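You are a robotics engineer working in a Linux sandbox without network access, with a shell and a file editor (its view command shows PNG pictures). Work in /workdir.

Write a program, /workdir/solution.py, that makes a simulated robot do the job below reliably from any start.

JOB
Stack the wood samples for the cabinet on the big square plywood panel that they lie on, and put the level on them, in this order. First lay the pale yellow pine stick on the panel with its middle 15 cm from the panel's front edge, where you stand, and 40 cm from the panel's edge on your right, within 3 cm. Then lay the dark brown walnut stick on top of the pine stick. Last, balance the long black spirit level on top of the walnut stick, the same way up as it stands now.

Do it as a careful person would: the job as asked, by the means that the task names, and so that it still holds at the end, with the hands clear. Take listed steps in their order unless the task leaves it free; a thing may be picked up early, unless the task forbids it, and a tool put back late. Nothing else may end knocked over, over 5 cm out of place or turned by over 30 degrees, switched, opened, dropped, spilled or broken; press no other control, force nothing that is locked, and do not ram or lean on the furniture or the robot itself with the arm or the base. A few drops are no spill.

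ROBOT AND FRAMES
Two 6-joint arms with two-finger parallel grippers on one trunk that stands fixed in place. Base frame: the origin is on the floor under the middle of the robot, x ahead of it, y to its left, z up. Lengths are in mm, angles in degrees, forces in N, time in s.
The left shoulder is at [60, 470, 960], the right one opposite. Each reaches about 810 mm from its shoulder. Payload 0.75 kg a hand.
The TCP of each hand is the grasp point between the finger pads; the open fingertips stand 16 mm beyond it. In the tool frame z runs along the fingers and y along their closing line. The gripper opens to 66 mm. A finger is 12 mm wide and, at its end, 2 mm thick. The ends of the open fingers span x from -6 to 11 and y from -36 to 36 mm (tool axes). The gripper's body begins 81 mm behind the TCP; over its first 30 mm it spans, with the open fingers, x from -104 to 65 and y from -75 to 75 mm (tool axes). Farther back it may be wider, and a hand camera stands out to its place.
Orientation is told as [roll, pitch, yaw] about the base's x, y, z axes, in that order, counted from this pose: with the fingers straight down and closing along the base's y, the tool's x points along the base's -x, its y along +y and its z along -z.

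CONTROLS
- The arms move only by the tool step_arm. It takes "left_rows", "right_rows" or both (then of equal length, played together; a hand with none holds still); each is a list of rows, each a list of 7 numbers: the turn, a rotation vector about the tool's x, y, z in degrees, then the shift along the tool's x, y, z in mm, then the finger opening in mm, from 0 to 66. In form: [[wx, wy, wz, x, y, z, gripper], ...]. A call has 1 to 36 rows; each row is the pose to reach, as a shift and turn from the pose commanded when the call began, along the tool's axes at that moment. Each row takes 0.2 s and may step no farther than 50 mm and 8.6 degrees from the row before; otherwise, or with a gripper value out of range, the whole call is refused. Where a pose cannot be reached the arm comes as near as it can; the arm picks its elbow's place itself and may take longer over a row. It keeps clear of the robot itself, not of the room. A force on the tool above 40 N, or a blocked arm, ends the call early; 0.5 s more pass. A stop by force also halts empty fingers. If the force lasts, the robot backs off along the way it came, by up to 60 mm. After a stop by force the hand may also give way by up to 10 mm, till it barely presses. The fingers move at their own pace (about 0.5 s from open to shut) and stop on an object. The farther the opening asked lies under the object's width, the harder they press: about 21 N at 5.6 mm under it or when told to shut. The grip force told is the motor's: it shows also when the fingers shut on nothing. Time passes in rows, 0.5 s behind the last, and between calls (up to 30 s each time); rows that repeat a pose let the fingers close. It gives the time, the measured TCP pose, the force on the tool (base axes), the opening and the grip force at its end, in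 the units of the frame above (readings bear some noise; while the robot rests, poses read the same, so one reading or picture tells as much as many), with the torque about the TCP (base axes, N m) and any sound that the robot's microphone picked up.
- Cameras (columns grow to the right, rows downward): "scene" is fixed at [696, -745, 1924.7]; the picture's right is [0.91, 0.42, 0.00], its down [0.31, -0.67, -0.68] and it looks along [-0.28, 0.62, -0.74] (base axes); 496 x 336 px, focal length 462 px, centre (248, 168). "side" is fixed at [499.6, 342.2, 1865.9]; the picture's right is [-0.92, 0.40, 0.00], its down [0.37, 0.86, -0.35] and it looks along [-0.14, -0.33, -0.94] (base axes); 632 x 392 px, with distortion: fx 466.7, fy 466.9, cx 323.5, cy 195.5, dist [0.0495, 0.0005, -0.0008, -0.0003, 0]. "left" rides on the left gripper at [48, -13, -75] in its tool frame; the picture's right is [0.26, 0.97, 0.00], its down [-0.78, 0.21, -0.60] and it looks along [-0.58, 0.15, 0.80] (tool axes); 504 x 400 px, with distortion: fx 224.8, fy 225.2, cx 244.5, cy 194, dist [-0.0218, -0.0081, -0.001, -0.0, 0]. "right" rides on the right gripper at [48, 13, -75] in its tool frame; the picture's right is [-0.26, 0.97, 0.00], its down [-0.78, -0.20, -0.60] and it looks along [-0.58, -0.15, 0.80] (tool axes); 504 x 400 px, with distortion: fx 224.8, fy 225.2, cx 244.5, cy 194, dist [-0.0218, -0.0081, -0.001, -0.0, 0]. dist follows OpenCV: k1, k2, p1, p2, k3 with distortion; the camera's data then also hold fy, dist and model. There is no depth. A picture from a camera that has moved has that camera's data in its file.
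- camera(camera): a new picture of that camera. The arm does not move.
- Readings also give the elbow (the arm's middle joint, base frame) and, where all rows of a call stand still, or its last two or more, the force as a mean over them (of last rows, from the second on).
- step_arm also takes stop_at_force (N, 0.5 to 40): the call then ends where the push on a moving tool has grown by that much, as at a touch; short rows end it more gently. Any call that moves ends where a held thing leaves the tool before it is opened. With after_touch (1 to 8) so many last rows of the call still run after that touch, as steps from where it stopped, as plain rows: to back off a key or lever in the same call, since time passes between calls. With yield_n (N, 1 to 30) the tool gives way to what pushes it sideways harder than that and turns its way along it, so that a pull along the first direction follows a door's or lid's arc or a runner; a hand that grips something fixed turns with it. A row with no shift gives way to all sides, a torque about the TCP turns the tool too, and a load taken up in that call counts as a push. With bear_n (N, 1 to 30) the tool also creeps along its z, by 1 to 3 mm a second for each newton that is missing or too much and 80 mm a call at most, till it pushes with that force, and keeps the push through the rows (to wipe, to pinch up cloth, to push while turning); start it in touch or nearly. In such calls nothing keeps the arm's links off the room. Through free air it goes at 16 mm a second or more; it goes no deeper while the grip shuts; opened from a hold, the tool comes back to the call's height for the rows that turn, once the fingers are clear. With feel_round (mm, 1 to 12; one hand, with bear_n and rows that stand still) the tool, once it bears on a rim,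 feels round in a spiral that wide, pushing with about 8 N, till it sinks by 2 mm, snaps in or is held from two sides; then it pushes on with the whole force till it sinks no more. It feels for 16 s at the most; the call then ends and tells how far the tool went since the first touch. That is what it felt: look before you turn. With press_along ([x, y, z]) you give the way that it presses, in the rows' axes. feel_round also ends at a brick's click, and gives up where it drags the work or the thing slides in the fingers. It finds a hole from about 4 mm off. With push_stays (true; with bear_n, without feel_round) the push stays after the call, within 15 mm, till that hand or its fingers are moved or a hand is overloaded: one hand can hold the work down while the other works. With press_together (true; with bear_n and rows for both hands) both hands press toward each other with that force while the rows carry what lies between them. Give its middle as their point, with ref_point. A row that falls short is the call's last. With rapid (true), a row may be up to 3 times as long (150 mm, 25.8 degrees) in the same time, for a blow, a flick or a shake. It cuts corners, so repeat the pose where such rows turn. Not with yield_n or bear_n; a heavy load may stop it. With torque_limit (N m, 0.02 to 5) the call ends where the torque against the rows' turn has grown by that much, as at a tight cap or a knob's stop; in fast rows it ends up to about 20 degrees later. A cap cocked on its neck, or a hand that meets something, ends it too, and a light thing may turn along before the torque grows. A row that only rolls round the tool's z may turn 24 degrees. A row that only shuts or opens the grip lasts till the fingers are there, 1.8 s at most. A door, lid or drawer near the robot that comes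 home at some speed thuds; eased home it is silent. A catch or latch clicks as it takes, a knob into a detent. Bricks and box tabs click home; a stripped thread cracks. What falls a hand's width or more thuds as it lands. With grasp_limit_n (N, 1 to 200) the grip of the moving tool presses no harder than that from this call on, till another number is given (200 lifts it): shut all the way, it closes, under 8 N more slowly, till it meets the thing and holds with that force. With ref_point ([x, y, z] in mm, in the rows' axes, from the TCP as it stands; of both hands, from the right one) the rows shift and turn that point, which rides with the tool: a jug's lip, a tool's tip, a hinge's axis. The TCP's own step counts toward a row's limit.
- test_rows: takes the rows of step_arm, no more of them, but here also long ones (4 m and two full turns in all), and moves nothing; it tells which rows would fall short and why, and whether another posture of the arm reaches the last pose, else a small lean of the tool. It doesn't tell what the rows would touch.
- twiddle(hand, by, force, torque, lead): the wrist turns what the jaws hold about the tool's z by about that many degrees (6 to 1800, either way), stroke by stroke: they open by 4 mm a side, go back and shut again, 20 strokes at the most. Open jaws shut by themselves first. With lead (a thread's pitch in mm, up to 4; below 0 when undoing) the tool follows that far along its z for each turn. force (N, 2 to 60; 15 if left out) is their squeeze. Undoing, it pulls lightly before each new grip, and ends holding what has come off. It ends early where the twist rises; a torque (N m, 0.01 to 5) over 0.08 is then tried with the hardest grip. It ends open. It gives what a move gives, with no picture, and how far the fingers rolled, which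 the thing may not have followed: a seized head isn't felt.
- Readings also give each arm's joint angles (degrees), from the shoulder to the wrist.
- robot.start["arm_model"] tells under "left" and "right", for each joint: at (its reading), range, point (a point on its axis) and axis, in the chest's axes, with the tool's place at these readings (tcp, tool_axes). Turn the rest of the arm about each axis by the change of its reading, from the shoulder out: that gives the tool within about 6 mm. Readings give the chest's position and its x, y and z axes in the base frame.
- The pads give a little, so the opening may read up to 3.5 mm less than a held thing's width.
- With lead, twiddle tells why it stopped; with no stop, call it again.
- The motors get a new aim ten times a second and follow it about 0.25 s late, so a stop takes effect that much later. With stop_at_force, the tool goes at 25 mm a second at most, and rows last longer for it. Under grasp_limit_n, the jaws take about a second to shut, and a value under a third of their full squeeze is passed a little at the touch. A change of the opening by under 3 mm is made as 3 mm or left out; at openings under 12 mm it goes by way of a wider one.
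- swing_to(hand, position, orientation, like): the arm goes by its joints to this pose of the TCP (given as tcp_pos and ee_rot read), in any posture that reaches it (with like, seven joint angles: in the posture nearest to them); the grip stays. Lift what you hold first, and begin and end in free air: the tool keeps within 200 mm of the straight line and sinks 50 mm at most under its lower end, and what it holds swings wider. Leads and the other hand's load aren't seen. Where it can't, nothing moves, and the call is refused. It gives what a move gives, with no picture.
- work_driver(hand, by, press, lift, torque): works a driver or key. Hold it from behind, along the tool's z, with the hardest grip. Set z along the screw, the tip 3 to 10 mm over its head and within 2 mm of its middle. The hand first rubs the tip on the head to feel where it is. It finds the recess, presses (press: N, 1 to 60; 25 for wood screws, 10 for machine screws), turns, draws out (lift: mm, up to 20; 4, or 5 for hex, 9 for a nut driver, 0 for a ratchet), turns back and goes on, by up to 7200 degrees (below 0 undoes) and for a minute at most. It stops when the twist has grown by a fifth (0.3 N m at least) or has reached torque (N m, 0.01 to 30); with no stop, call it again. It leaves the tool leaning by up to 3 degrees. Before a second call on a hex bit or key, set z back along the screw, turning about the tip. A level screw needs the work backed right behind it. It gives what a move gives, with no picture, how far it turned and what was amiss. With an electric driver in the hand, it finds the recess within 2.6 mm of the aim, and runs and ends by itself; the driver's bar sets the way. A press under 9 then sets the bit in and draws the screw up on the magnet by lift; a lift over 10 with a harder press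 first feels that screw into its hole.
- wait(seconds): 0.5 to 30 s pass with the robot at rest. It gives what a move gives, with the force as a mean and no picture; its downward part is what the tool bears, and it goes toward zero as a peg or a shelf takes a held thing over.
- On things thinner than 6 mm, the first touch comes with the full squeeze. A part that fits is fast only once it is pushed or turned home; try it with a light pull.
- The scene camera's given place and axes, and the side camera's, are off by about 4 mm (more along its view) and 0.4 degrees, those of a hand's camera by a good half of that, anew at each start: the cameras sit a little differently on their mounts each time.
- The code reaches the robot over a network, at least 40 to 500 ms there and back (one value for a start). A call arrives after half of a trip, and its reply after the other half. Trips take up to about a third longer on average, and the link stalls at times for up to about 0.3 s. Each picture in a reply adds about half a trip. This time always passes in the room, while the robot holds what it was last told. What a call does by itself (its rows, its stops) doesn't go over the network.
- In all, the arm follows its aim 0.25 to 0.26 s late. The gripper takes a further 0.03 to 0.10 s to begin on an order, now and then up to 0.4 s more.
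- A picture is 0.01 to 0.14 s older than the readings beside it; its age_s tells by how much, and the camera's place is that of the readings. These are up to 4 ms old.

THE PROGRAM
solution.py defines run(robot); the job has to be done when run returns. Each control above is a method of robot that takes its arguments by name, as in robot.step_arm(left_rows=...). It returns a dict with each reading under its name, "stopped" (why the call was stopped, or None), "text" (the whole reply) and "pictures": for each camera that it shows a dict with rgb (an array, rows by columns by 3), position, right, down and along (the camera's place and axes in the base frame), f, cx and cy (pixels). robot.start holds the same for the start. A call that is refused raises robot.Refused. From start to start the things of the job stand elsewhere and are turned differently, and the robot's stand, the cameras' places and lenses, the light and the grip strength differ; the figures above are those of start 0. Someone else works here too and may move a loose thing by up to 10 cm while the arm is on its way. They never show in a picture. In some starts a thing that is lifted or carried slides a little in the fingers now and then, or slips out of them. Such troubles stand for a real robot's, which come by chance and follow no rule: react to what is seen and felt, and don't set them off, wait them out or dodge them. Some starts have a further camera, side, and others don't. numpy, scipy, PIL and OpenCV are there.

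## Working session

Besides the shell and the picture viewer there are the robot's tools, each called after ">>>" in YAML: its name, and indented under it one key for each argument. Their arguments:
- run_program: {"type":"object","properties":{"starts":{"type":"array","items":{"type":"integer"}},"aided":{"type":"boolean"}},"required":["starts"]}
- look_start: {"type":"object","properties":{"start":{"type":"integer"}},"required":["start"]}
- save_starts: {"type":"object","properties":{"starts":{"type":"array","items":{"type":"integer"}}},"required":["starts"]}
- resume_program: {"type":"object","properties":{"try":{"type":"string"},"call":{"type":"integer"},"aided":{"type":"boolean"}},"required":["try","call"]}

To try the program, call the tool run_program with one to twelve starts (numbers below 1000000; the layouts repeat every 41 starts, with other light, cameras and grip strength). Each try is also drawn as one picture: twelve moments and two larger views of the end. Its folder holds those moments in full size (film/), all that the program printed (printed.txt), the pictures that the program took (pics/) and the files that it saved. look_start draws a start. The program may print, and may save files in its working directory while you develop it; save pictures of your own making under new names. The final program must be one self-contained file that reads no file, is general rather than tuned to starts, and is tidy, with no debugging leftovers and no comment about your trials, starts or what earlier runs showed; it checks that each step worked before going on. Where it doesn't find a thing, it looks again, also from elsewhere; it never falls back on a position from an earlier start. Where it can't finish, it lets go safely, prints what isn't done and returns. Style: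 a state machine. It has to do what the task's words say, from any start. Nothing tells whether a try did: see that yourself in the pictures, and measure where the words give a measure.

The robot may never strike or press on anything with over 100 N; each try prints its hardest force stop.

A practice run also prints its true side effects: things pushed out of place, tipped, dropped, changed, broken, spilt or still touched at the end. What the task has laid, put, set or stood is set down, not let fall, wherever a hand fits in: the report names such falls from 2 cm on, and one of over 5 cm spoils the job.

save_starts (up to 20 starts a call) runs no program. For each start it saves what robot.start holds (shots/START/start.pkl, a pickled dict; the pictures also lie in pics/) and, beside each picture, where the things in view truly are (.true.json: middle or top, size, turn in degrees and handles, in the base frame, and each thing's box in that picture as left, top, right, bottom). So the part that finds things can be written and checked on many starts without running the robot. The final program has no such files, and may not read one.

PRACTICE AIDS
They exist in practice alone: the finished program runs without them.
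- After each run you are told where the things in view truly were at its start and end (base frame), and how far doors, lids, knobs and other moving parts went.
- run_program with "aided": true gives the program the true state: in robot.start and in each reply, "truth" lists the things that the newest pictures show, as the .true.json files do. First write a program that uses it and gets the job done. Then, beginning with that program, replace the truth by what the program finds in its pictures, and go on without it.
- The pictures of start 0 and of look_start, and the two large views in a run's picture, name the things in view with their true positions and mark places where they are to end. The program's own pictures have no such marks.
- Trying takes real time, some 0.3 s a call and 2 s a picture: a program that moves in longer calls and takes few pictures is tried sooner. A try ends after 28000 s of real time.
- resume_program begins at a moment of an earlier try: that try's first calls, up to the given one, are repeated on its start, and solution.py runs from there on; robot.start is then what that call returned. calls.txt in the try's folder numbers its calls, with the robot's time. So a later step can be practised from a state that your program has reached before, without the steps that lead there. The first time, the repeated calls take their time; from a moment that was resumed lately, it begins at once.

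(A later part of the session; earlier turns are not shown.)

```bash
cd /workdir && cat src/c_arm.py src/d_world.py
```

```text
# ---------------------------------------------------------------- arms

SAFE_SPAN = 585.0  # from the shoulder to the wrist; the arm is straight at about 605


def tool_axes(heading, pitch=0.0):
    """Fingers down, leaning by pitch toward the heading."""
    return Rotation.from_euler("ZY", [heading, -pitch], degrees=True).as_matrix() @ FINGERS_DOWN


def heading_of(tool):
    return np.degrees(np.arctan2(-tool[..., 0, 1], tool[..., 1, 1]))


@functools.lru_cache(maxsize=None)
def gripper_points(opening):
    """Points all over the fingers and just under the gripper's body, in tool axes."""
    points = []
    for side in (-1, 1):
        tip, root, top = finger_corners(side, opening).reshape(3, 8, 3)[:, ::2]
        points += [tip + share * (root - tip) for share in (0, 0.15, 0.3, 0.5, 0.75, 1)] + [top]
    for xs, ys in ((np.linspace(-50, 40, 4), np.linspace(-75, 75, 7)), ((-104, -77, 65), (-40, -13, 13, 40))):
        points.append(list(itertools.product(xs, ys, (-73.0,))))
    return np.vstack(points)


class Arm:
    """One arm: its readings, how far the tool truly lies from them, and what it holds."""

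    def __init__(self, hand, start):
        self.hand = hand
        model = start["arm_model"][hand]
        joints = np.array(model["point"])
        self.shoulder = joints[1] + start["chest position"]
        self.upper = np.linalg.norm(joints[3] - joints[1])
        self.fore = np.linalg.norm(joints[5] - joints[3])
        self.tool_length = np.linalg.norm(model["tcp"] - joints[5])
        self.outward = np.sign(self.shoulder[1])
        self.parked = make_pose((*self.shoulder[:2] + (160, 130 * self.outward), PANEL_TOP + 220), tool_axes(0))
        self.error = np.zeros(6)
        self.doubt = np.linalg.inv(spread(9.0, 2.5))
        self.opening = FULL_OPENING
        self.held = None
        self.in_tool = None
        self.read(start)
        self.checked_at = self.reading
        self.camera_in_tool = inverse(self.reading) @ camera_pose(start["pictures"][hand])

    def read(self, reply):
        angles = Rotation.from_euler("xyz", reply[self.hand + "_ee_rot"], degrees=True)
        self.reading = make_pose(reply[self.hand + "_tcp_pos"], angles.as_matrix() @ FINGERS_DOWN)
        self.width = reply[self.hand + "_width"]
        self.lift_force = reply[self.hand + "_ft_force"][2]
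        self.elbow = np.array(reply[self.hand + "_elbow"])
        if self.held:
            self.held.pose = self.tool @ self.in_tool

    @property
    def tool(self):
        return nudged(self.reading, self.error)

    def reading_for(self, tool):
        """The reading at which the tool truly has this pose, as far as the arm reaches."""
        reading = make_pose(tool[:3, 3] - self.error[:3], turn(-self.error[3:]) @ tool[:3, :3])
        return self.pulled_in(reading, SAFE_SPAN + 7)

    def grips(self, thing):
        return -5 < self.width - thing.size[1] < 5

    def take_up(self, thing):
        """The fingers have shut on a thing, which has squared it up between their pads."""
        in_tool = inverse(self.tool) @ thing.pose
        across = in_tool[:3, 1]
        square = Rotation.align_vectors([(0, np.sign(across[1]), 0)], [across])[0].as_matrix()
        grasp_point = carry(inverse(in_tool), np.zeros(3)) * (1, 0, 1)
        self.in_tool = make_pose(np.zeros(3), square @ in_tool[:3, :3]) @ make_pose(-grasp_point)
        self.held = thing
        thing.pose = self.tool @ self.in_tool

    def prior(self):
        """What is known of the tool's true pose; the error drifts as the posture changes."""
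        moved = change_between(self.checked_at, self.reading)
        change = min(1.0, np.linalg.norm(moved[:3]) / 250 + np.linalg.norm(moved[3:]) / 120)
        return self.tool, np.linalg.inv(self.doubt + np.linalg.inv(spread(1 + 4 * change, 0.2 + 0.9 * change)))

    def wrist(self, tools):
        return tools[..., :3, 3] - self.tool_length * tools[..., :3, 2]

    def twist(self, tools):
        """Heading of the tool, counted from the direction in which the arm points."""
        out = self.wrist(tools) - self.shoulder
        return wrap(heading_of(tools) - np.degrees(np.arctan2(out[..., 1], out[..., 0])))

    def slack(self, tools):
        """By how much poses lie within reach and within the joints' ranges (mm; below 0: beyond)."""
        out = self.wrist(tools) - self.shoulder
        span, flat = np.linalg.norm(out, axis=-1), np.linalg.norm(out[..., :2], axis=-1)
        cosine = (span ** 2 + self.fore ** 2 - self.upper ** 2) / (2 * span * self.fore)
        slope = np.arctan2(out[..., 2], flat) - np.arccos(np.clip(cosine, -1, 1))
        fingers = tools[..., :3, 2]
        level = (out[..., :2] * fingers[..., :2]).sum(-1) / flat
        bend = np.degrees(np.arccos(np.clip(np.cos(slope) * level + np.sin(slope) * fingers[..., 2], -1, 1)))
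        return np.min([SAFE_SPAN - span, flat - 130, 3 * (124 - bend), 3 * (bend - 20),
                       3 * (140 - np.abs(self.twist(tools)))], 0)

    def pulled_in(self, tools, span=SAFE_SPAN):
        """The poses, drawn level toward the shoulder where the wrist would lie beyond this span."""
        out = self.wrist(tools) - self.shoulder
        flat = np.linalg.norm(out[..., :2], axis=-1, keepdims=True)
        allowed = np.sqrt(np.maximum(span ** 2 - out[..., 2:] ** 2, 0))
        tools = tools.copy()
        tools[..., :2, 3] -= out[..., :2] * np.maximum(1 - allowed / flat, 0)
        return tools

    def between(self, start, end, step, angle):
        """Poses from start (left out) to end, turning the way round that the wrist allows."""
        swing = wrap(heading_of(end) - heading_of(start))
        swing += 360 * np.round((self.twist(end) - self.twist(start) - swing) / 360)
        rest = turn_of((turn(swing * UP) @ start[:3, :3]).T @ end[:3, :3])
        shift = end[:3, 3] - start[:3, 3]
        count = int(np.ceil(max(np.linalg.norm(shift) / step, (abs(swing) + np.linalg.norm(rest)) / angle, 1)))
        shares = np.arange(1, count + 1)[:, None] / count
        poses = np.tile(np.eye(4), (count, 1, 1))
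        poses[:, :3, 3] = start[:3, 3] + shares * shift
        poses[:, :3, :3] = turn(shares * swing * UP) @ start[:3, :3] @ turn(shares * rest)
        return poses

    def through(self, start, waypoints, step, angle):
        return np.vstack([self.between(a, b, step, angle) for a, b in zip([start, *waypoints], waypoints)])

    def hulls(self, with_links):
        """Convex pieces that together enclose the arm."""
        pieces = [carry(self.tool, finger_corners(side, self.width)) for side in (-1, 1)]
        if with_links:
            pieces += [carry(self.tool, box_corners(low, high)) for low, high in (
                ((-50, -78, -130), (35, 78, -75)), ((-108, -35, -145), (65, 35, -70)),
                ((-35, -35, -230), (35, 35, -110)))]
            for a, b in ((self.shoulder, self.elbow), (self.elbow, self.wrist(self.tool))):
                pieces.append(np.vstack([box_corners(end - 38, end + 38) for end in (a, b)]))
        return pieces


class Upset(Exception):
    """A step did not go as planned; the robot has to make itself safe and look again."""


class Body:
    """The robot: moves the arms to true poses and takes pictures."""

    def __init__(self, robot):
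        self.robot = robot
        self.arms = {hand: Arm(hand, robot.start) for hand in HANDS}
        self.fixed_cameras = [name for name in robot.start["pictures"] if name not in HANDS]

    def play(self, arm, poses, rests=1):
        """Play true poses in one call.  The rows count from where the tool is, so that each call
        makes up for what the soft joints have left of the last."""
        steps = [inverse(arm.reading) @ arm.reading_for(pose) for pose in [*poses] + [poses[-1]] * rests]
        rows = [[float(value) for value in (*turn_of(step[:3, :3]), *step[:3, 3], arm.opening)] for step in steps]
        try:
            reply = self.robot.step_arm(**{arm.hand + "_rows": rows})
        except self.robot.Refused as refusal:
            raise Upset(f"a move of the {arm.hand} arm was refused: {refusal}") from None
        for each in self.arms.values():
            each.read(reply)
        if reply["stopped"]:
            raise Upset(f"the {arm.hand} arm stopped: {reply['stopped']}")
        if any("out of reach" in key for key in reply) and self.miss(arm, poses[-1]) > 25:
            raise Upset(f"the {arm.hand} arm could not reach where it was sent")

    def move(self, arm, waypoints, step=25.0, angle=5.0):
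        for stretch in split(arm.through(arm.tool, waypoints, step, angle), 12):
            self.play(arm, stretch)

    def miss(self, arm, target):
        """How far the tool is from a pose; a degree counts as 2.5 mm."""
        left = change_between(arm.reading, arm.reading_for(target))
        return max(np.linalg.norm(left[:3]), 2.5 * np.linalg.norm(left[3:]))

    def settle(self, arm, target, tolerance=2.5, tries=3):
        for _ in range(tries):
            if self.miss(arm, target) > tolerance:
                self.move(arm, [target], 10.0, 3.0)

    def rise(self, arm, z, step=15.0):
        """Go straight up till the tool really is at this height."""
        target = at_height(arm.tool, z + 3)
        for _ in range(4):
            if arm.tool[2, 3] < z - 3:
                self.move(arm, [target], step)

    def grip(self, arm, opening):
        arm.opening = opening
        self.play(arm, [arm.tool], rests=3)

    def view(self, name):
        picture = self.robot.camera(camera=name)["pictures"][name]
        if name not in HANDS:
            return View(name, picture, np.eye(4))
        arm = self.arms[name]
        view = View(name, picture, arm.camera_in_tool)
        arm.reading = view.told
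        return view


# ---------------------------------------------------------------- what is where

LOW_OBSTACLE, TALL_OBSTACLE = 45.0, 72.0
WELL_SEEN = 0.65  # share of an outline that a picture shows if the thing is there


def resting(pose, shift, angle):
    """Prior for a thing that lies flat at a known height."""
    return pose, spread((shift, shift, 0.1), (0.05, 0.05, angle))


class World:
    """Keeps track of the things, the panel, and the errors of the cameras and arms."""

    def __init__(self, body):
        self.body = body
        self.things = {}
        self.panel = None
        self.corner_seen = False
        self.mounts = {}
        self.obstacles = np.zeros(GRID.shape[:2], np.float32)
        self.in_sight = np.zeros(GRID.shape[:2], bool)
        self.seen_free = np.zeros(GRID.shape[:2], bool)

    @property
    def goal(self):
        return carry(self.panel.pose, np.array([*GOAL_ON_PANEL, 0.0]))

    @property
    def complete(self):
        return len(self.things) == len(ORDER) and bool(self.mounts)

    def everything(self):
        return [*self.things.values(), self.panel]

    def take(self, names):
        views = [self.body.view(name) for name in names]
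        for view in views:
            own = self.body.arms.get(view.name)
            view.mount = own.tool if own else self.mounts.get(view.name, view.told)
            for arm in self.body.arms.values():
                for hull in arm.hulls(with_links=arm is not own):
                    view.hide(hull, 3)
            view.classify()
        return views

    def camera_prior(self, view):
        if view.name in HANDS:
            return self.body.arms[view.name].prior()
        if view.name in self.mounts:
            return self.mounts[view.name], spread(0.05, 0.005)
        return view.told, spread((2, 2, 3), 0.35, view.told[:3, :3])

    def aim(self, view):
        arm = self.body.arms[view.name]
        aim_camera(view, [thing for thing in self.everything() if thing is not arm.held], arm.prior()[1])

    def adopt(self, view, covariances):
        arm = self.body.arms[view.name]
        arm.error = change_between(arm.reading, view.mount)
        arm.doubt, arm.checked_at = covariances[view.name], arm.reading

    def match(self, views, thing):
        """How many outline points of a thing the views should show, and the share that they do."""
        due, found = sum((agreement(view, thing, self.everything()) for view in views), np.zeros(2))
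        return due, found / max(due, 1.0)

    def covered(self, thing):
        return any(other.lies_on(thing) for other in self.things.values())

    def credit(self, views, thing):
        """How well the views bear a thing out (0 to 1).  What lies under another shows little."""
        if any(vacated(view, thing, self.everything()) > 10 for view in views):
            return 0.0
        due, share = self.match(views, thing)
        if thing.name == "level":
            share += 0.2 * min(filter(None, (vial_vote(view, thing) for view in views)), default=0)
        return max(share, WELL_SEEN) if self.covered(thing) or due < 12 else share

    def refine(self, views):
        priors = {view.name: self.camera_prior(view) for view in views}
        priors |= {name: resting(thing.pose, *((2, 1) if self.covered(thing) else (10, 4)))
                   for name, thing in self.things.items()}
        priors["panel"] = resting(self.panel.pose, *((0.3, 0.05) if self.mounts else (20, 3)))
        return fit(views, self.everything(), priors, (6, 6, 3, 3, 2.5))

    def places_for(self, views, name):
        """Where a thing may be: on the panel, on others or under one; the pine on either face."""
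        length, width, height = SIZES[name]
        sizes, feet = [SIZES[name]], {PANEL_TOP}
        others = [thing for thing in self.things.values() if thing.name != name]
        stacked = PANEL_TOP + sum(SIZES[lower][2] for lower in ORDER[:ORDER.index(name)])
        if self.mounts:
            sizes += [(length, height, width)] * (name == "pine")
            feet |= {round(foot) for foot in [stacked] + [other.top for other in others]}
        for size in sizes:
            for foot in feet:
                score, thing = search_thing(views, name, size, foot)
                if score > 0.4 and self.match(views, thing)[0] > 12:
                    yield thing
            for other, foot in itertools.product(others, {PANEL_TOP, stacked}):
                if abs(other.bottom - foot - size[2]) < 3:
                    yield Thing(name, np.array(size), at_height(other.pose, foot + size[2] / 2))

    def find(self, views, name):
        """Put the thing at the place that the views bear out best; forget it if they bear out none."""
        known = self.things
        found = [(self.credit(views, known[name]) + 0.1, known[name])] if name in known else []
        for thing in list(self.places_for(views, name)):
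            self.things = {key: other.at(other.pose) for key, other in known.items()} | {name: thing}
            self.refine(views)
            found.append((self.credit(views, thing), thing))
        credit, thing = max(found, key=lambda entry: entry[0], default=(0.0, None))
        self.things = {key: other for key, other in (known | {name: thing}).items() if key != name or credit > 0.6}

    def survey(self, arm=None):
        """Find the panel and the things with the fixed cameras, and with this arm's camera."""
        views = self.take(self.body.fixed_cameras + ([arm.hand] if arm else []))
        if arm and self.panel:
            self.aim(views[-1])
        if not self.corner_seen:
            self.panel = search_panel(views)
        self.refine(views)
        for name in 2 * ORDER[::-1]:
            if name not in self.things or self.credit(views, self.things[name]) < WELL_SEEN:
                self.find(views, name)
        covariances = self.refine(views)
        self.corner_seen = self.corner_seen or self.shows_corner(views)
        if len(self.things) == len(ORDER):
            self.map_obstacles(views)
            if self.corner_seen and len(views) > 1:
                self.mounts |= {view.name: view.mount for view in views if view.name not in HANDS}
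        if arm:
            self.adopt(views[-1], covariances)

    def shows_corner(self, views):
        """Whether the views show enough of both the panel's front edge and its right edge."""
        counts = np.zeros(2)
        for view in views:
            points, pixels, normals, _ = outline(view, self.panel, self.everything())
            on_panel = carry(inverse(self.panel.pose), points[on_edge(view, "panel", pixels, normals)])
            counts += np.sum(on_panel[:, :2] > 1, 0)
        return counts[0] >= 4 and counts[1] >= 12

    def map_obstacles(self, views):
        """Map whatever else stands on the panel: places that no view shows bare, at several heights."""
        for view in views:
            for thing in self.things.values():
                view.hide(thing.corners(), 2)
            view.fill_patches()
        bare = [plan_view(views, "panel", (PANEL_TOP + height,), np.max) for height in (2, 15, 45)]
        free = np.logical_or.accumulate([shown > 0.4 for shown in bare])
        taken = np.logical_or.accumulate([shown >= 0 for shown in bare]) & ~free
        on_panel = carry(inverse(self.panel.pose), np.dstack([GRID, np.zeros(GRID.shape[:2])]))[..., :2]
        within = np.all((on_panel > 20) & (on_panel < PANEL_SIDE - 20), -1)
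        self.seen_free |= free[1]
        shadows = self.seen_free & (footprints(self.things.values(), 65) > 0)
        taken &= within & ~shadows & (footprints(self.things.values(), 12) == 0)
        low = cv2.morphologyEx(taken[1].astype(np.uint8), cv2.MORPH_OPEN, disc(5))
        _, labels, stats, _ = cv2.connectedComponentsWithStats(low)
        low = (low > 0) & (stats[labels, cv2.CC_STAT_AREA] * CELL ** 2 > 1000)
        self.obstacles = np.where(low, np.where(taken[2], TALL_OBSTACLE, LOW_OBSTACLE), 0).astype(np.float32)
        for label in np.flatnonzero(stats[1:, cv2.CC_STAT_WIDTH] * CELL > 250) + 1:
            # Boards lie across the panel; they may go on where they are out of sight.
            behind = on_panel[..., 0] > np.percentile(on_panel[labels == label, 0], 1)
            self.obstacles = np.maximum(self.obstacles, np.float32(LOW_OBSTACLE) * behind)
        self.in_sight = (bare[0] >= 0) | (footprints(self.things.values(), 60) > 0)

    def follow_slide(self, view):
        """If the hand's camera shows the held thing lower in the fingers than it was, take that over."""
        arm = self.body.arms[view.name]
        expected = view.mount @ arm.in_tool
        found = []
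        for guess in (0, 10, 20, 30):
            thing = arm.held.at(raised(expected, -guess))
            priors = {view.name: (view.mount, spread(0.01, 0.001)),
                      thing.name: (thing.pose, spread((3, 2, 7), (0.7, 3, 1), expected[:3, :3]))}
            fit([view], [thing], priors, (12, 6, 3, 2.5))
            due, shown = agreement(view, thing, [])
            drop = expected[2, 3] - thing.middle[2]
            found.append((shown / max(due, 20) - abs(drop) / 200, drop, thing.pose))
        score, drop, pose = max(found, key=lambda entry: entry[0])
        arm.held.pose = pose if drop > 4 and score > 0.45 else expected
        arm.in_tool = inverse(view.mount) @ arm.held.pose

    def watch(self, arm):
        self.follow_slide(*self.take([arm.hand]))

    def look(self, arm, sought, fixed=True):
        """Find the arm's true pose among the things, and the pose of the thing that it seeks or holds.

        Returns the names of the things that are not where they were.
        """
        views = self.take([arm.hand] + (self.body.fixed_cameras if fixed else []))
        priors = {view.name: self.camera_prior(view) for view in views}
        priors |= {name: resting(thing.pose, 2, 0.7) for name, thing in self.things.items()}
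        priors["panel"] = resting(self.panel.pose, 0.3, 0.05)
        self.aim(views[0])
        grips = []
        if arm.held:
            self.follow_slide(views[0])
            priors[sought.name] = (sought.pose, spread(100, 50))
            grips = [(arm.hand, sought.name, arm.in_tool, spread((3, 2, 3), (0.7, 1.5, 1), sought.pose[:3, :3]))]
        covariances = fit(views, self.everything(), priors, grips=grips)
        moved = [name for name, thing in self.things.items()
                 if self.is_gone(views if thing is sought else views[1:], thing)]
        if not moved:
            self.adopt(views[0], covariances)
            if arm.held:
                arm.in_tool = inverse(arm.tool) @ sought.pose
        return moved

    def is_gone(self, views, thing):
        fixed = [view for view in views if view.name not in HANDS]
        due, share = self.match(views, thing)
        return ((due > 25 and share < 0.35 and not self.covered(thing))
                or any(vacated(view, thing, self.everything()) > 14 for view in fixed))
```

```bash
cd /workdir && cat src/e_plan.py
```

```text
# ---------------------------------------------------------------- planning

GRASP_DEPTH = {"pine": 13.0, "walnut": 5.0, "level": 13.0}  # of the grasp point, under the thing's top
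FINGERTIP_DROP = 19.0  # of the fingertips' lowest corner, under the grasp point
ROLLS = np.array([0.0, -14.0, 14.0, -28.0, 28.0, -41.0, 41.0])  # a rolled grasp reaches farther; only for dragging
LIFT_COST, DRAG_COST = 1.0, 0.9
HEADROOM = 32.0  # under a carried thing
GOAL_TOLERANCE = 15.0
SPOTS = flat_pose(*np.meshgrid(np.arange(290, 700, 35), np.arange(-850, 700, 50), 0.0, np.arange(0, 360, 15),
                               indexing="ij")).reshape(-1, 2, 12, 4, 4)


def hover_height(thing):
    """How far over its grasp the tool has to be for the fingertips to clear the thing."""
    return GRASP_DEPTH[thing.name] + FINGERTIP_DROP + 8


def rolled(roll):
    return make_pose(np.zeros(3), turn([roll, 0, 0]))


class Holds:
    """The ways to hold a thing: with which arm, how far from its middle, and how pitched."""

    def __init__(self, thing, arms):
        end = thing.size[0] / 2 - 30
        ways = [(shift, pitch, True) for shift in (0, -18, 18, -36) for pitch in (0, 12, 24, 34)]
        ways += [(shift, pitch, False) for shift in (-end, -0.5 * end - 15) for pitch in (0, 18, 34)]
        table = list(itertools.product(arms.values(), ways))
        height = thing.size[2] / 2 - GRASP_DEPTH[thing.name]
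        self.hover = make_pose(UP * hover_height(thing))
        self.arms = [arm for arm, _ in table]
        self.tools = np.array([make_pose((shift, 0, height), tool_axes(0, pitch)) for _, (shift, pitch, _) in table])
        self.lift_costs = np.array([LIFT_COST + abs(shift) / 200 + (pitch / 60) ** 2 if lifts else np.inf
                                    for _, (shift, pitch, lifts) in table])
        self.drag_costs = np.array([DRAG_COST + (pitch / 70) ** 2 for _, (_, pitch, _) in table])
        self.spots = SPOTS.copy()
        self.spots[..., 2, 3] = PANEL_TOP + thing.size[2] / 2
        self.spot_costs = self.reach_costs(self.spots, 12.0)

    def reach_costs(self, poses, margin=0.0):
        """What reaching each hold costs with the thing at each pose; holds come last."""
        slack = np.stack([arm.slack(poses @ (self.hover @ tool)) for arm, tool in zip(self.arms, self.tools)], -1)
        return np.where(slack > margin, 0.3 * ramp(slack, 50, 0) ** 2, np.inf)


@dataclass(eq=False)
class Move:
    """Take a thing from where it is to a target pose."""
    thing: Thing
    arm: Arm
    hold: np.ndarray  # the tool's pose in the thing's axes
    roll: float
    target: np.ndarray
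    dragged: bool
    cost: float
    support: str = None  # the name of the thing that it is to lie on
    opening: float = FULL_OPENING
    release_opening: float = FULL_OPENING
    travel_z: float = 0.0  # of the thing's middle, while it is carried

    def grasp(self, pose, above=0.0):
        return pose @ rolled(self.roll) @ raised(self.hold, above)


class Surroundings:
    """What a thing and the hand that moves it must keep clear of."""

    def __init__(self, fixed, others, leeway=0.0):
        self.tight, self.roomy = (np.maximum(heights, footprints(others, max(margin, 3 + leeway)))
                                  for margin, heights in fixed)

    def clear(self, points, roomy=False, headroom=0.0):
        """Whether each set of points passes over everything that stands on the panel."""
        heights = look_up(self.roomy if roomy else self.tight, points)
        return np.all((heights == 0) | (points[..., 2] > PANEL_TOP + heights + headroom), -1)

    def opening_for(self, thing, tool):
        """How wide the fingers may open round the thing here, and what a tight place costs."""
        for room, roomy, cost in ((30, True, 0.0), (30, False, 0.4), (18, False, 1.0)):
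            opening = min(FULL_OPENING, thing.size[1] + room)
            if self.clear(carry(tool, gripper_points(opening)), roomy):
                return opening, cost
        return FULL_OPENING, np.inf


def layers_done(things, goal):
    """How many things, from the pine up, lie as they should."""
    pine, walnut, level = (things[name] for name in ORDER)
    checks = [np.linalg.norm(pine.middle[:2] - goal[:2]) < GOAL_TOLERANCE and pine.top < PANEL_TOP + 55]
    for upper, lower in ((walnut, pine), (level, walnut)):
        along, across, _ = upper.offset_on(lower)
        checks.append(upper.lies_on(lower) and abs(along) < 30 and abs(across) < 0.33 * lower.size[1])
    return (checks + [False]).index(False)


class Planner:
    """Searches for the cheapest sequence of moves that builds the stack.

    The stack may have any heading.  Things that are in the way, or that no hand can take straight to
    the stack, are first lifted or dragged to another spot.
    """

    def __init__(self, world):
        self.world = world
        self.arms = world.body.arms
        self.holds = {}
        self.fixed = self.values = None
        self.leeway = 0.0  # extra room for the move in question
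        self.moves_left = 0  # of the last plan

    def prepare(self):
        heights = self.world.obstacles.copy()
        for arm in self.arms.values():
            heights[np.linalg.norm(GRID - arm.shoulder[:2], axis=-1) < 120] = 500
        self.fixed = [(margin, cv2.dilate(heights, disc(cells))) for margin, cells in ((3.0, 3), (12.0, 7))]
        self.values = {}

    def holds_of(self, thing):
        key = (thing.name, *thing.size)
        if key not in self.holds:
            self.holds[key] = Holds(thing, self.arms)
        return self.holds[key]

    def surroundings(self, things, *left_out):
        return Surroundings(self.fixed, [thing for name, thing in things.items() if name not in left_out], self.leeway)

    def stack(self, things, done, yaw):
        """All things as they are to lie in the end."""
        stack = {name: things[name] for name in ORDER[:done]}
        below = things[ORDER[done - 1]] if done else None
        for name in ORDER[done:]:
            place = (*below.middle[:2], below.top) if below else self.world.goal
            below = stack[name] = things[name].at(raised(flat_pose(*place, yaw), things[name].size[2] / 2))
        return stack

    def on_panel(self, thing, poses):
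        ends = carry(inverse(self.world.panel.pose) @ poses, np.array([[-0.3], [0.3]]) * thing.size * (1, 0, 0))
        return np.all((ends[..., :2] > 25) & (ends[..., :2] < PANEL_SIDE - 25), (-1, -2))

    def onward_costs(self, thing, target):
        """What it costs at least to finish with a thing: once it is in each hold, and from each spot."""
        key = (thing.name, *np.round(target[:3, 3]), round(yaw_of(target)))
        if key not in self.values:
            holds = self.holds_of(thing)
            reach = holds.spot_costs + np.where(self.on_panel(thing, holds.spots), 0, np.inf)[..., None]
            direct = holds.lift_costs + holds.reach_costs(np.array([target, target @ END_FOR_END])).min(0)
            held = direct
            for _ in range(3):
                spot = (reach + held).min((1, 3))
                via = (reach + spot[:, None, :, None]).min((0, 1, 2)) + holds.drag_costs
                held = np.minimum(direct, via)
            self.values[key] = direct, via, spot
        return self.values[key]

    def source_costs(self, thing):
        """What each hold costs where the thing lies: by end, roll and hold."""
        poses = np.array([[thing.pose @ end @ rolled(roll) for roll in ROLLS] for end in (np.eye(4), END_FOR_END)])
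        return self.holds_of(thing).reach_costs(poses) + (np.abs(ROLLS)[:, None] / 32) ** 2

    def estimates(self, things, done, yaw):
        """For each thing still to be stacked, a guess at its cost as it lies, and if it is moved first."""
        stack = self.stack(things, done, yaw)
        guesses = {}
        for index, name in list(enumerate(ORDER))[done:]:
            direct, via, _ = self.onward_costs(things[name], stack[name].pose)
            source = self.source_costs(things[name])
            site = footprints([stack[other] for other in ORDER[done:index]], 10)
            in_way = look_up(site, carry(things[name].pose, things[name].underside())).any()
            moved = (source + via).min()
            guesses[name] = (moved if in_way else min(moved, (source[:, 0] + direct).min()), moved)
        return guesses

    def complete(self, move, around, at_target):
        """Check a move against what is in the way, and fill in its openings, height and cost."""
        thing, arm = move.thing, move.arm
        start, end = move.grasp(thing.pose), move.target @ move.hold
        move.opening, tight_start = around.opening_for(thing, start)
        move.release_opening, tight_end = at_target.opening_for(thing, end)
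        move.cost += tight_start + tight_end
        if not np.isfinite(move.cost):
            return False
        if move.dragged:
            tools = arm.between(start, end, 10, 2)
            return (arm.slack(tools).min() > 0 and around.clear(carry(tools, gripper_points(thing.size[1]))).all()
                    and around.clear(carry(tools @ inverse(move.hold), thing.underside())).all())
        body = np.vstack([carry(inverse(move.hold), thing.underside()), gripper_points(thing.size[1])])
        for rise in np.arange(0, 90, 15):
            move.travel_z = max(thing.middle[2], move.target[2, 3]) + HEADROOM + 2 + rise
            up, over = (at_height(pose, move.travel_z) @ move.hold for pose in (thing.pose, move.target))
            across = arm.pulled_in(arm.between(up, over, 20, 3))
            ends = arm.pulled_in(np.vstack([arm.between(start, up, 10, 3), arm.between(end, over, 10, 3)]))
            if (arm.slack(across).min() > -1 and around.clear(carry(across, body), True, HEADROOM).all()
                    and around.clear(carry(ends, body)).all()):
                move.cost += rise / 300
                return True
        return False

    def travel_cost(self, start, ends):
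        turned = np.abs(wrap(yaw_of(ends) - yaw_of(start)))
        return np.linalg.norm(ends[..., :2, 3] - start[..., :2, 3], axis=-1) / 2500 + turned / 500

    def stacking(self, things, done, yaw):
        """The best move that lays the next thing on the stack, as a list of one or none."""
        name = ORDER[done]
        thing, target = things[name], self.stack(things, done, yaw)[name].pose
        around, at_target = self.surroundings(things, name), self.surroundings(things, name, *ORDER[:done])
        if not at_target.clear(carry(target, thing.underside()), True, 12):
            return []
        holds = self.holds_of(thing)
        starts, ends = (np.array([pose, pose @ END_FOR_END]) for pose in (thing.pose, target))
        costs = (holds.reach_costs(starts)[:, None] + holds.reach_costs(ends, self.leeway) + holds.lift_costs
                 + self.travel_cost(starts[:, None], ends)[..., None])
        found = []
        for first, last, hold in zip(*np.unravel_index(np.argsort(costs, None), costs.shape)):
            if costs[first, last, hold] >= min([move.cost for move in found] + [np.inf]):
                break
            move = Move(thing.at(starts[first]), holds.arms[hold], holds.tools[hold], 0.0, ends[last], False,
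                        costs[first, last, hold], ORDER[done - 1] if done else None)
            if self.complete(move, around, at_target):
                found.append(move)
        return sorted(found, key=lambda move: move.cost)[:1]

    def shifting(self, things, done, yaw, name):
        """A few good moves that take a thing to another spot on the panel."""
        thing, holds, stack = things[name], self.holds_of(things[name]), self.stack(things, done, yaw)
        around = self.surroundings(things, name)
        site = [stack[other] for other in ORDER[done:ORDER.index(name)]]
        kept_free = Surroundings(self.fixed, [other for other in things.values() if other is not thing] + site)
        spots = holds.spots[:, 0]
        onward = self.onward_costs(thing, stack[name].pose)[2].copy()
        near = np.isfinite(onward)
        onward[near] += (np.where(kept_free.clear(carry(spots[near], thing.underside(10)), True), 0, np.inf)
                         + 0.3 * ~kept_free.clear(carry(spots[near], thing.underside(32)), True)
                         + 0.8 * ~look_up(self.world.in_sight, carry(spots[near], thing.underside())).all(-1))
        usable = np.broadcast_to(np.isfinite(onward)[:, None], holds.spots.shape[:3])
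        spots, reach = holds.spots[usable], holds.spot_costs[usable]
        onward = np.broadcast_to(onward[:, None], usable.shape)[usable]
        starts = np.array([thing.pose, thing.pose @ END_FOR_END])
        travel = self.travel_cost(starts[:, None], spots)
        travel[travel < 0.012] = np.inf  # it lies there already
        source = self.source_costs(thing)
        for index in zip(*np.nonzero(np.isfinite(source))):
            tool = starts[index[0]] @ rolled(ROLLS[index[1]]) @ holds.tools[index[2]]
            source[index] += np.where(np.isfinite(around.opening_for(thing, tool)[1]), 0, np.inf)
        moves = []
        for dragged in (True, False) if thing.bottom < PANEL_TOP + 5 else (False,):
            first = source.min(1) + holds.drag_costs if dragged else source[:, 0] + holds.lift_costs
            costs = first[:, None] + reach + travel[..., None]
            best = costs.argmin(2)
            totals = costs.min(2) + onward
            ends, places = np.unravel_index(np.argsort(totals, None)[:np.isfinite(totals).sum()], totals.shape)
            if dragged:
                smooth = self.slides(thing, starts[ends], spots[places], holds.tools[best[ends, places], 0, 3], around)
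                ends, places = ends[smooth], places[smooth]
            found = []
            for end, place in list(zip(ends, places))[:150]:
                if len(found) < 2 and all(self.travel_cost(move.target, spots[place]) > 0.08 for move in found):
                    hold = best[end, place]
                    roll = ROLLS[source[end, :, hold].argmin()] if dragged else 0.0
                    move = Move(thing.at(starts[end]), holds.arms[hold], holds.tools[hold], roll, spots[place],
                                dragged, costs[end, place, hold])
                    if self.complete(move, around, around):
                        found.append(move)
            moves += found
        return moves

    def slides(self, thing, starts, ends, shifts, around):
        """Which drags, each gripped at its shift from the middle, keep well clear and on the panel."""
        swing = wrap(yaw_of(ends) - yaw_of(starts))
        grips = [poses[:, :3, 3] + shifts[:, None] * poses[:, :3, 0] for poses in (starts, ends)]
        good = np.abs(swing) < 95
        for share in np.linspace(0.08, 0.92, 11):
            poses = flat_pose(*(grips[0] + share * (grips[1] - grips[0]))[good].T,
                              yaw_of(starts[good]) + share * swing[good])
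            poses[:, :3, 3] -= shifts[good, None] * poses[:, :3, 0]
            swept = carry(poses, thing.underside(6 * min(1.0, 3 * share)))
            good[good] = around.clear(swept, True) & self.on_panel(thing, poses)
        return good

    def search(self, leeway, patience=300):
        """The moves that finish the job, or None.  All but the first have this much room to spare."""
        things = dict(self.world.things)
        done = layers_done(things, self.world.goal)
        queue, serial = [], itertools.count()

        def offer(things, done, yaw, moves):
            spent = sum(move.cost for move in moves)
            guesses = self.estimates(things, done, yaw)
            ahead = sum(as_it_lies for as_it_lies, _ in guesses.values())
            if np.isfinite(ahead):
                extras = {name: moved - as_it_lies + 0.01 for name, (as_it_lies, moved) in guesses.items()}
                for name, extra in ({None: 0.0} | extras).items():
                    if np.isfinite(extra):
                        rank = spent + 1.3 * (ahead + extra)
                        heapq.heappush(queue, (rank, next(serial), things, done, yaw, moves, name))

        if done:
            offer(things, done, yaw_of(things[ORDER[done - 1]].pose), [])
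        for yaw in range(0, 180, 10):
            if not done or abs(wrap(yaw - yaw_of(things["pine"].pose), 180)) > 7:
                offer(things, 0, yaw, [])
        for _ in range(patience):
            if not queue:
                break
            *_, things, done, yaw, moves, name = heapq.heappop(queue)
            if done == len(ORDER):
                return moves
            thing = things[name or ORDER[done]]
            if any(other.lies_on(thing) for other in things.values()):
                continue
            self.leeway = leeway if moves else 0.0
            for move in self.shifting(things, done, yaw, name) if name else self.stacking(things, done, yaw):
                offer(things | {thing.name: thing.at(move.target)}, done + (name is None), yaw, moves + [move])
        return None

    def plan(self):
        """The moves that finish the job, or None.

        Things never land quite as planned, so a plan should leave room; it may use that room up
        where it would otherwise grow longer than the last plan.
        """
        self.prepare()
        plans = []
        for leeway in (7.0, 3.0, 0.0):
            plans += filter(None, [self.search(leeway)])
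            if plans and (len(plans[-1]) <= self.moves_left or not self.moves_left):
                break
        best = min(plans, key=len, default=None)
        self.moves_left = len(best) - 1 if best else 0
        return best
```

```bash
cd /workdir && cat src/f_job.py; cat build.sh rec.py devrun.py
```

```text
# ---------------------------------------------------------------- the job

MAX_MOVES, MAX_UPSETS, MAX_NEW_GRIPS = 30, 15, 3
LOOK_HEIGHT = 75.0  # of the tool over its grasp, for the first look
HOVER_GAP = 16.0  # between a held thing and its place, while it is lined up
PRESSING = 8.5  # upward force on the tool that friction in the joints does not account for
LOOKOUTS = (("right", 260, 450, 25), ("left", 300, 400, 35), ("right", 350, 300, 50), ("right", 230, 520, -15),
            ("left", 260, 470, 0))  # hand, x, y outward, heading inward
STEPS = ("the pine stick does not lie at its place on the panel", "the walnut stick does not lie on the pine stick",
         "the level does not rest on the walnut stick")


class State(Enum):
    SURVEY = auto()
    SEARCH = auto()
    PLAN = auto()
    APPROACH = auto()
    GRASP = auto()
    DRAG = auto()
    LIFT = auto()
    CARRY = auto()
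    LINE_UP = auto()
    SET_DOWN = auto()
    RELEASE = auto()
    RECOVER = auto()
    GIVE_UP = auto()
    END = auto()


class Job:
    """The state machine.  Each state has a method of its name, which returns the next state."""

    def __init__(self, robot):
        self.body = Body(robot)
        self.world = World(self.body)
        self.planner = Planner(self.world)
        self.move = None
        self.origin = None  # where a lifted thing can be put back
        self.moves = self.upsets = self.searches = self.new_grips = 0
        self.trouble = "the things did not stay where they were put"

    def run(self):
        state = State.SURVEY
        while state is not State.END:
            state = self.step(state)

    def step(self, state):
        try:
            return getattr(self, state.name.lower())()
        except Upset as upset:
            self.trouble = str(upset)
            self.upsets += 1
            return State.RECOVER if self.upsets <= MAX_UPSETS + 3 else State.GIVE_UP

    # Helpers

    @property
    def arm(self):
        return self.move.arm

    @property
    def clear_height(self):
        """A height of the tool at which the fingers pass over everything."""
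        return max([PANEL_TOP + TALL_OBSTACLE] + [thing.top for thing in self.world.things.values()]) + 60

    def park(self, arm):
        if self.body.miss(arm, arm.parked) > 40:
            self.body.rise(arm, self.clear_height)
            self.body.move(arm, [arm.parked], 40, 8)

    def look(self, fixed=True):
        moved = self.world.look(self.arm, self.move.thing, fixed)
        if moved:
            raise Upset(f"the {moved[0]} was not where it had been")

    def check_grip(self):
        if not self.arm.grips(self.move.thing):
            raise Upset(f"the {self.move.thing.name} is not in the fingers")

    def target(self):
        """Where the held thing is to lie, going by where its support has last been seen."""
        move = self.move
        if not move.support:
            return move.target
        support = self.world.things[move.support]
        yaw = yaw_of(move.target) + wrap(yaw_of(support.pose) - yaw_of(move.target), 180)
        return flat_pose(*support.middle[:2], support.top + move.thing.size[2] / 2, yaw)

    def hoist(self, shortfall=0.0):
        """Rise till all of the held thing is at its travelling height, however it sits in the fingers."""
        thing = self.move.thing
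        lacking = self.move.travel_z - thing.size[2] / 2 - thing.bottom
        if lacking > shortfall:
            self.body.rise(self.arm, self.arm.tool[2, 3] + lacking)
            self.check_grip()

    def carry_over_target(self):
        """Carry the held thing a stretch at a time, and see after each whether it has slid."""
        arm, height = self.arm, self.move.travel_z
        path = arm.between(arm.tool, at_height(self.target(), height) @ inverse(arm.in_tool), 20, 3) @ arm.in_tool
        for stretch in split(path, 5):
            self.hoist(10.0)
            self.body.move(arm, [at_height(stretch[-1], height) @ inverse(arm.in_tool)], 20, 3)
            self.check_grip()
            self.world.watch(arm)

    def tool_over_target(self, gap):
        return raised(self.target() @ inverse(self.arm.in_tool), gap)

    def off_target(self):
        """The held thing's shift and turn from its target, in the target's axes."""
        return change_between(np.eye(4), inverse(self.target()) @ self.move.thing.pose)

    def misfit(self):
        """How badly the held thing is lined up over its target; under 1 is good."""
        along, across, gap, *angles = self.off_target()
        allowed = 3.0 if self.move.support else 6.0
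        return max(abs(across) / allowed, abs(along) / 8, gap / (HOVER_GAP + 10), np.linalg.norm(angles) / allowed)

    # States

    def survey(self):
        for arm in self.body.arms.values():
            self.park(arm)
        self.world.survey()
        return State.PLAN if self.world.complete else State.SEARCH

    def search(self):
        """Look over the panel with a hand camera, from another place each time."""
        if self.searches >= 2 * len(LOOKOUTS):
            return State.GIVE_UP
        hand, x, y, heading = LOOKOUTS[self.searches % len(LOOKOUTS)]
        self.searches += 1
        self.trouble = "not all of the things and the panel's corner could be found"
        arm = self.body.arms[hand]
        lookout = make_pose((x, y * arm.outward, PANEL_TOP + 290), tool_axes(-heading * arm.outward, 12))
        self.body.move(arm, [lookout], 40, 8)
        self.world.survey(arm)
        self.park(arm)
        return State.PLAN if self.world.complete else State.SEARCH

    def plan(self):
        if layers_done(self.world.things, self.world.goal) == len(ORDER):
            return State.END
        if self.moves >= MAX_MOVES or self.upsets >= MAX_UPSETS:
            return State.GIVE_UP
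        moves = self.planner.plan()
        if not moves:
            raise Upset("no way was found to bring the things to the stack")
        self.move = moves[0]
        self.origin = None if self.move.dragged else self.move.thing.pose
        self.moves += 1
        self.searches = 0
        self.world.things[self.move.thing.name] = self.move.thing
        return State.APPROACH

    def approach(self):
        move, arm, thing = self.move, self.arm, self.move.thing
        arm.opening = move.opening
        high = move.grasp(thing.pose, LOOK_HEIGHT)
        self.body.move(arm, [at_height(high, max(self.clear_height, high[2, 3]) + 15), high], 40, 8)
        self.look()
        hover = move.grasp(thing.pose, hover_height(thing))
        self.body.move(arm, [hover], 15)
        self.body.settle(arm, hover, 4.0)
        self.look(fixed=False)
        self.body.settle(arm, move.grasp(thing.pose, hover_height(thing)), 4.0)
        return State.GRASP

    def grasp(self):
        move, arm, thing = self.move, self.arm, self.move.thing
        grasp = move.grasp(thing.pose)
        self.body.move(arm, [move.grasp(thing.pose, 12)], 10)
        self.body.move(arm, [grasp], 5)
        self.body.settle(arm, grasp)
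        if self.body.miss(arm, grasp) > 10:
            raise Upset(f"the fingers did not get round the {thing.name}")
        self.body.grip(arm, 0.0)
        self.check_grip()
        arm.take_up(thing)
        return State.DRAG if move.dragged else State.LIFT

    def drag(self):
        """Slide the thing over the panel, easing it up a little so as not to press on it."""
        arm = self.arm
        height = arm.tool[2, 3] + 3
        for stretch in split(arm.between(arm.tool, self.move.target @ self.move.hold, 10, 2), 4):
            self.body.move(arm, [at_height(stretch[-1], height)], 10, 2)
            self.check_grip()
            if arm.lift_force > PRESSING:
                height = max(height, arm.tool[2, 3] + 5)
        self.body.settle(arm, at_height(stretch[-1], height), 8.0, 2)
        return State.SET_DOWN

    def lift(self):
        thing = self.move.thing
        self.hoist()
        self.look()
        over_top = inverse(self.arm.in_tool)[2, 3] - thing.size[2] / 2
        if over_top > 6 and self.new_grips < MAX_NEW_GRIPS:
            self.new_grips += 1
            raise Upset(f"the {thing.name} slid down to the fingertips")
        return State.CARRY

    def carry(self):
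        self.carry_over_target()
        return State.LINE_UP

    def line_up(self):
        for _ in range(4):
            self.look()
            if self.misfit() < 1:
                return State.SET_DOWN
            for _ in range(6):
                if self.misfit() > 0.7:
                    gap = np.clip(self.off_target()[2], 9.0, HOVER_GAP)
                    self.body.move(self.arm, [self.tool_over_target(gap)], 10, 3)
            self.check_grip()
        if self.misfit() > 2.5:
            raise Upset(f"the {self.move.thing.name} could not be lined up with its place")
        return State.SET_DOWN

    def set_down(self):
        """Lower the thing in short steps till the arm no longer follows them.

        Friction alone can stall the arm for a while, so a long stall is needed where neither the
        force nor the height tells of a touch.
        """
        arm, lag = self.arm, 0.0
        for _ in range(60):
            gap, height = self.off_target()[2], arm.tool[2, 3]
            if lag >= (2.5 if gap < 12 and arm.lift_force > PRESSING else 14 if gap < 5 else 45):
                return State.RELEASE
            if gap < -16:
                break
            over = self.tool_over_target(gap) if gap > 7 else arm.tool
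            self.body.play(arm, [make_pose(over[:3, 3] - 4 * UP, arm.tool[:3, :3])], rests=2)
            self.check_grip()
            sunk = height - arm.tool[2, 3]
            lag = 0.0 if sunk > 2.5 else lag + 4 - max(sunk, 0)
        raise Upset(f"the {self.move.thing.name} did not come to rest on its place")

    def release(self):
        move, arm, thing = self.move, self.arm, self.move.thing
        arm.held = None
        thing.pose = flat_pose(*thing.middle[:2], self.target()[2, 3], yaw_of(thing.pose))
        self.body.grip(arm, move.release_opening)
        self.body.rise(arm, arm.tool[2, 3] + hover_height(thing), 8.0)
        return State.SURVEY

    def recover(self):
        """Put a thing that is still held back where it was, else right where it is, and look again."""
        if not self.move:
            return State.SURVEY
        move, arm, thing = self.move, self.arm, self.move.thing
        if not (arm.held and arm.grips(thing)):
            arm.held = None
            self.body.grip(arm, move.opening)
            return State.SURVEY
        origin, self.origin, move.support = self.origin, None, None
        if origin is None:
            move.target = flat_pose(*thing.middle[:2], PANEL_TOP + thing.size[2] / 2, yaw_of(thing.pose))
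            return State.SET_DOWN
        move.target = origin
        if np.linalg.norm(self.off_target()[:2]) > 20 or abs(self.off_target()[5]) > 6:
            self.carry_over_target()
        self.body.move(arm, [self.tool_over_target(HOVER_GAP + 8)], 10, 3)
        return State.LINE_UP

    def give_up(self):
        for arm in self.body.arms.values():
            with contextlib.suppress(Upset):
                if arm.held:
                    self.body.grip(arm, self.move.opening)
                self.park(arm)
        done = layers_done(self.world.things, self.world.goal) if self.world.complete else 0
        print(f"Not done: {'; '.join(STEPS[done:])}. The last trouble was that {self.trouble}.")
        return State.END


def run(robot):
    Job(robot).run()
#!/bin/bash
# usage: build.sh dev|noside|final
cd /workdir
case $1 in
 final) cat src/[a-y]_*.py > solution.py;;
 noside) (cat src/[a-y]_*.py rec.py; echo "NO_SIDE=True"; cat devrun.py) > solution.py;;
 *) (cat src/[a-y]_*.py rec.py; echo "NO_SIDE=False"; cat devrun.py) > solution.py;;
esac
python -c "import solution"


import pickle as _pickle
np.set_printoptions(precision=1, suppress=True, linewidth=220, floatmode='fixed')
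class Recorder:
    def __init__(s, robot):
        s.r = robot; s.start = robot.start; s.Refused = robot.Refused; s.log = [('start', {}, robot.start)]; s.f = open('trace.txt', 'w'); s.truth = None; s.known = {}
    def note(s, *a):
        print(*a, file=s.f, flush=True)
    def __getattr__(s, name):
        def call(**k):
            r = getattr(s.r, name)(**k); s.log.append((name, k, r))
            if 'truth' in r:
                s.known.update({t['name']: t for t in r['truth']}); s.truth = list(s.known.values())
            if name == 'step_arm':
                h = 'left' if 'left_rows' in k else 'right'; rows = k[h + '_rows']
                s.note(f"   #{len(s.log)-1} t{r['time_s']:.0f} {h[0]} n{len(rows)} g{rows[-1][6]:.0f}", r[h + '_tcp_pos'], r[h + '_ee_rot'], 'F', r[h + '_ft_force'], 'w', r[h + '_width'], r[h + '_grasp_force'], r['stopped'] or '', [v for kk, v in r.items() if 'reach' in kk] or '', [v for kk, v in r.items() if 'sound' in kk or 'hear' in kk] or '')
            return r
        return call
    def save(s):
        _pickle.dump(s.log, open('log.pkl', 'wb'))


def _describe(m):
    return '%s %s %s s%d p%d r%d o%d/%d (%d,%d,%d)->(%d,%d,%d) z%d c%.1f'%(m.thing.name,m.arm.hand[0].upper(),'drag' if m.dragged else 'lift',m.hold[0,3],round(np.degrees(np.arccos(-m.hold[2,2]))),m.roll,m.opening,m.release_opening,*m.thing.middle[:2],yaw_of(m.thing.pose),*m.target[:2,3],yaw_of(m.target),max(0,m.travel_z-m.thing.middle[2]),m.cost)
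def _things(w):
    return ' '.join('%s(%.0f,%.0f,%.0f|%.1f)'%(n[0],*t.middle,yaw_of(t.pose)) for n,t in w.things.items())
def _truth(robot):
    if not robot.truth: return ''
    return ' TRUTH '+' '.join('%s(%.0f,%.0f,%.0f|%.1f t%.1f)'%(x['name'].split()[-1][0] if 'level' in x['name'] else x['name'][0],*x['centre'],x['yaw']+(90 if 'pine' in x['name'] else 0),x.get('tilt',0)) for x in robot.truth if any(k in x['name'] for k in ('pine','walnut','level')))
def run(robot):
    import time, traceback
    robot=Recorder(robot); note=robot.note
    if NO_SIDE: robot.start=dict(robot.start); robot.start['pictures']={k:v for k,v in robot.start['pictures'].items() if k!='side'}
    job=Job(robot); w=job.world; snaps=[]
    note('cameras',job.body.fixed_cameras)
    def wrap_method(obj,name,after):
        f=getattr(obj,name)
        def g(*a,**k):
            t0=time.process_time(); n0=len(robot.log)
            if name in ('look','survey'): snaps.append((name,n0,[getattr(x,'hand',getattr(x,'name',x)) for x in a],k,_snapshot(w)))
            r=f(*a,**k); after(r,time.process_time()-t0,*a); return r
        setattr(obj,name,g)
    def after_look(r,dt,arm,*a):
        note(f' LOOK[{len(snaps)-1}] {dt:.1f}s',r,'err',arm.error,'sd',np.sqrt(arm.doubt.diagonal()),_things(w),_truth(robot))
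        if arm.held: note('      off',job.off_target(),'in hand',change_between(job.move.hold,inverse(arm.in_tool)))
    wrap_method(w,'look',after_look)
    wrap_method(w,'watch',lambda r,dt,arm: note(f' WATCH {dt:.1f}s off',job.off_target(),'in hand',change_between(job.move.hold,inverse(arm.in_tool)),_truth(robot)))
    wrap_method(w,'survey',lambda r,dt,*a: note(f' SURVEY[{len(snaps)-1}] {dt:.1f}s corner',w.corner_seen,'goal',w.goal[:2],_things(w),_truth(robot)))
    wrap_method(job.planner,'plan',lambda r,dt: note(f' PLAN {dt:.1f}s\n    '+'\n    '.join(_describe(m) for m in r or [])))
    step=job.step
    def traced(state):
        n=job.upsets; extra=''
        if job.move and job.arm.held: extra=job.off_target()
        note(state.name,extra); r=step(state)
        if job.upsets>n: note('UPSET',job.trouble)
        return r
    job.step=traced
    try: job.run()
    except Exception: note('CRASH',traceback.format_exc()); print('CRASH')
    finally:
        note('END moves',job.moves,'upsets',job.upsets); robot.save(); _pickle.dump(snaps,open('snaps.pkl','wb'))
def _snapshot(w):
    return dict(things={n:(t.size.copy(),t.pose.copy()) for n,t in w.things.items()},panel=None if w.panel is None else w.panel.pose.copy(),corner_seen=w.corner_seen,mounts=dict(w.mounts),
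        arms={h:{k:(v.name if isinstance(v,Thing) else v) for k,v in vars(a).items()} for h,a in w.body.arms.items()})
```

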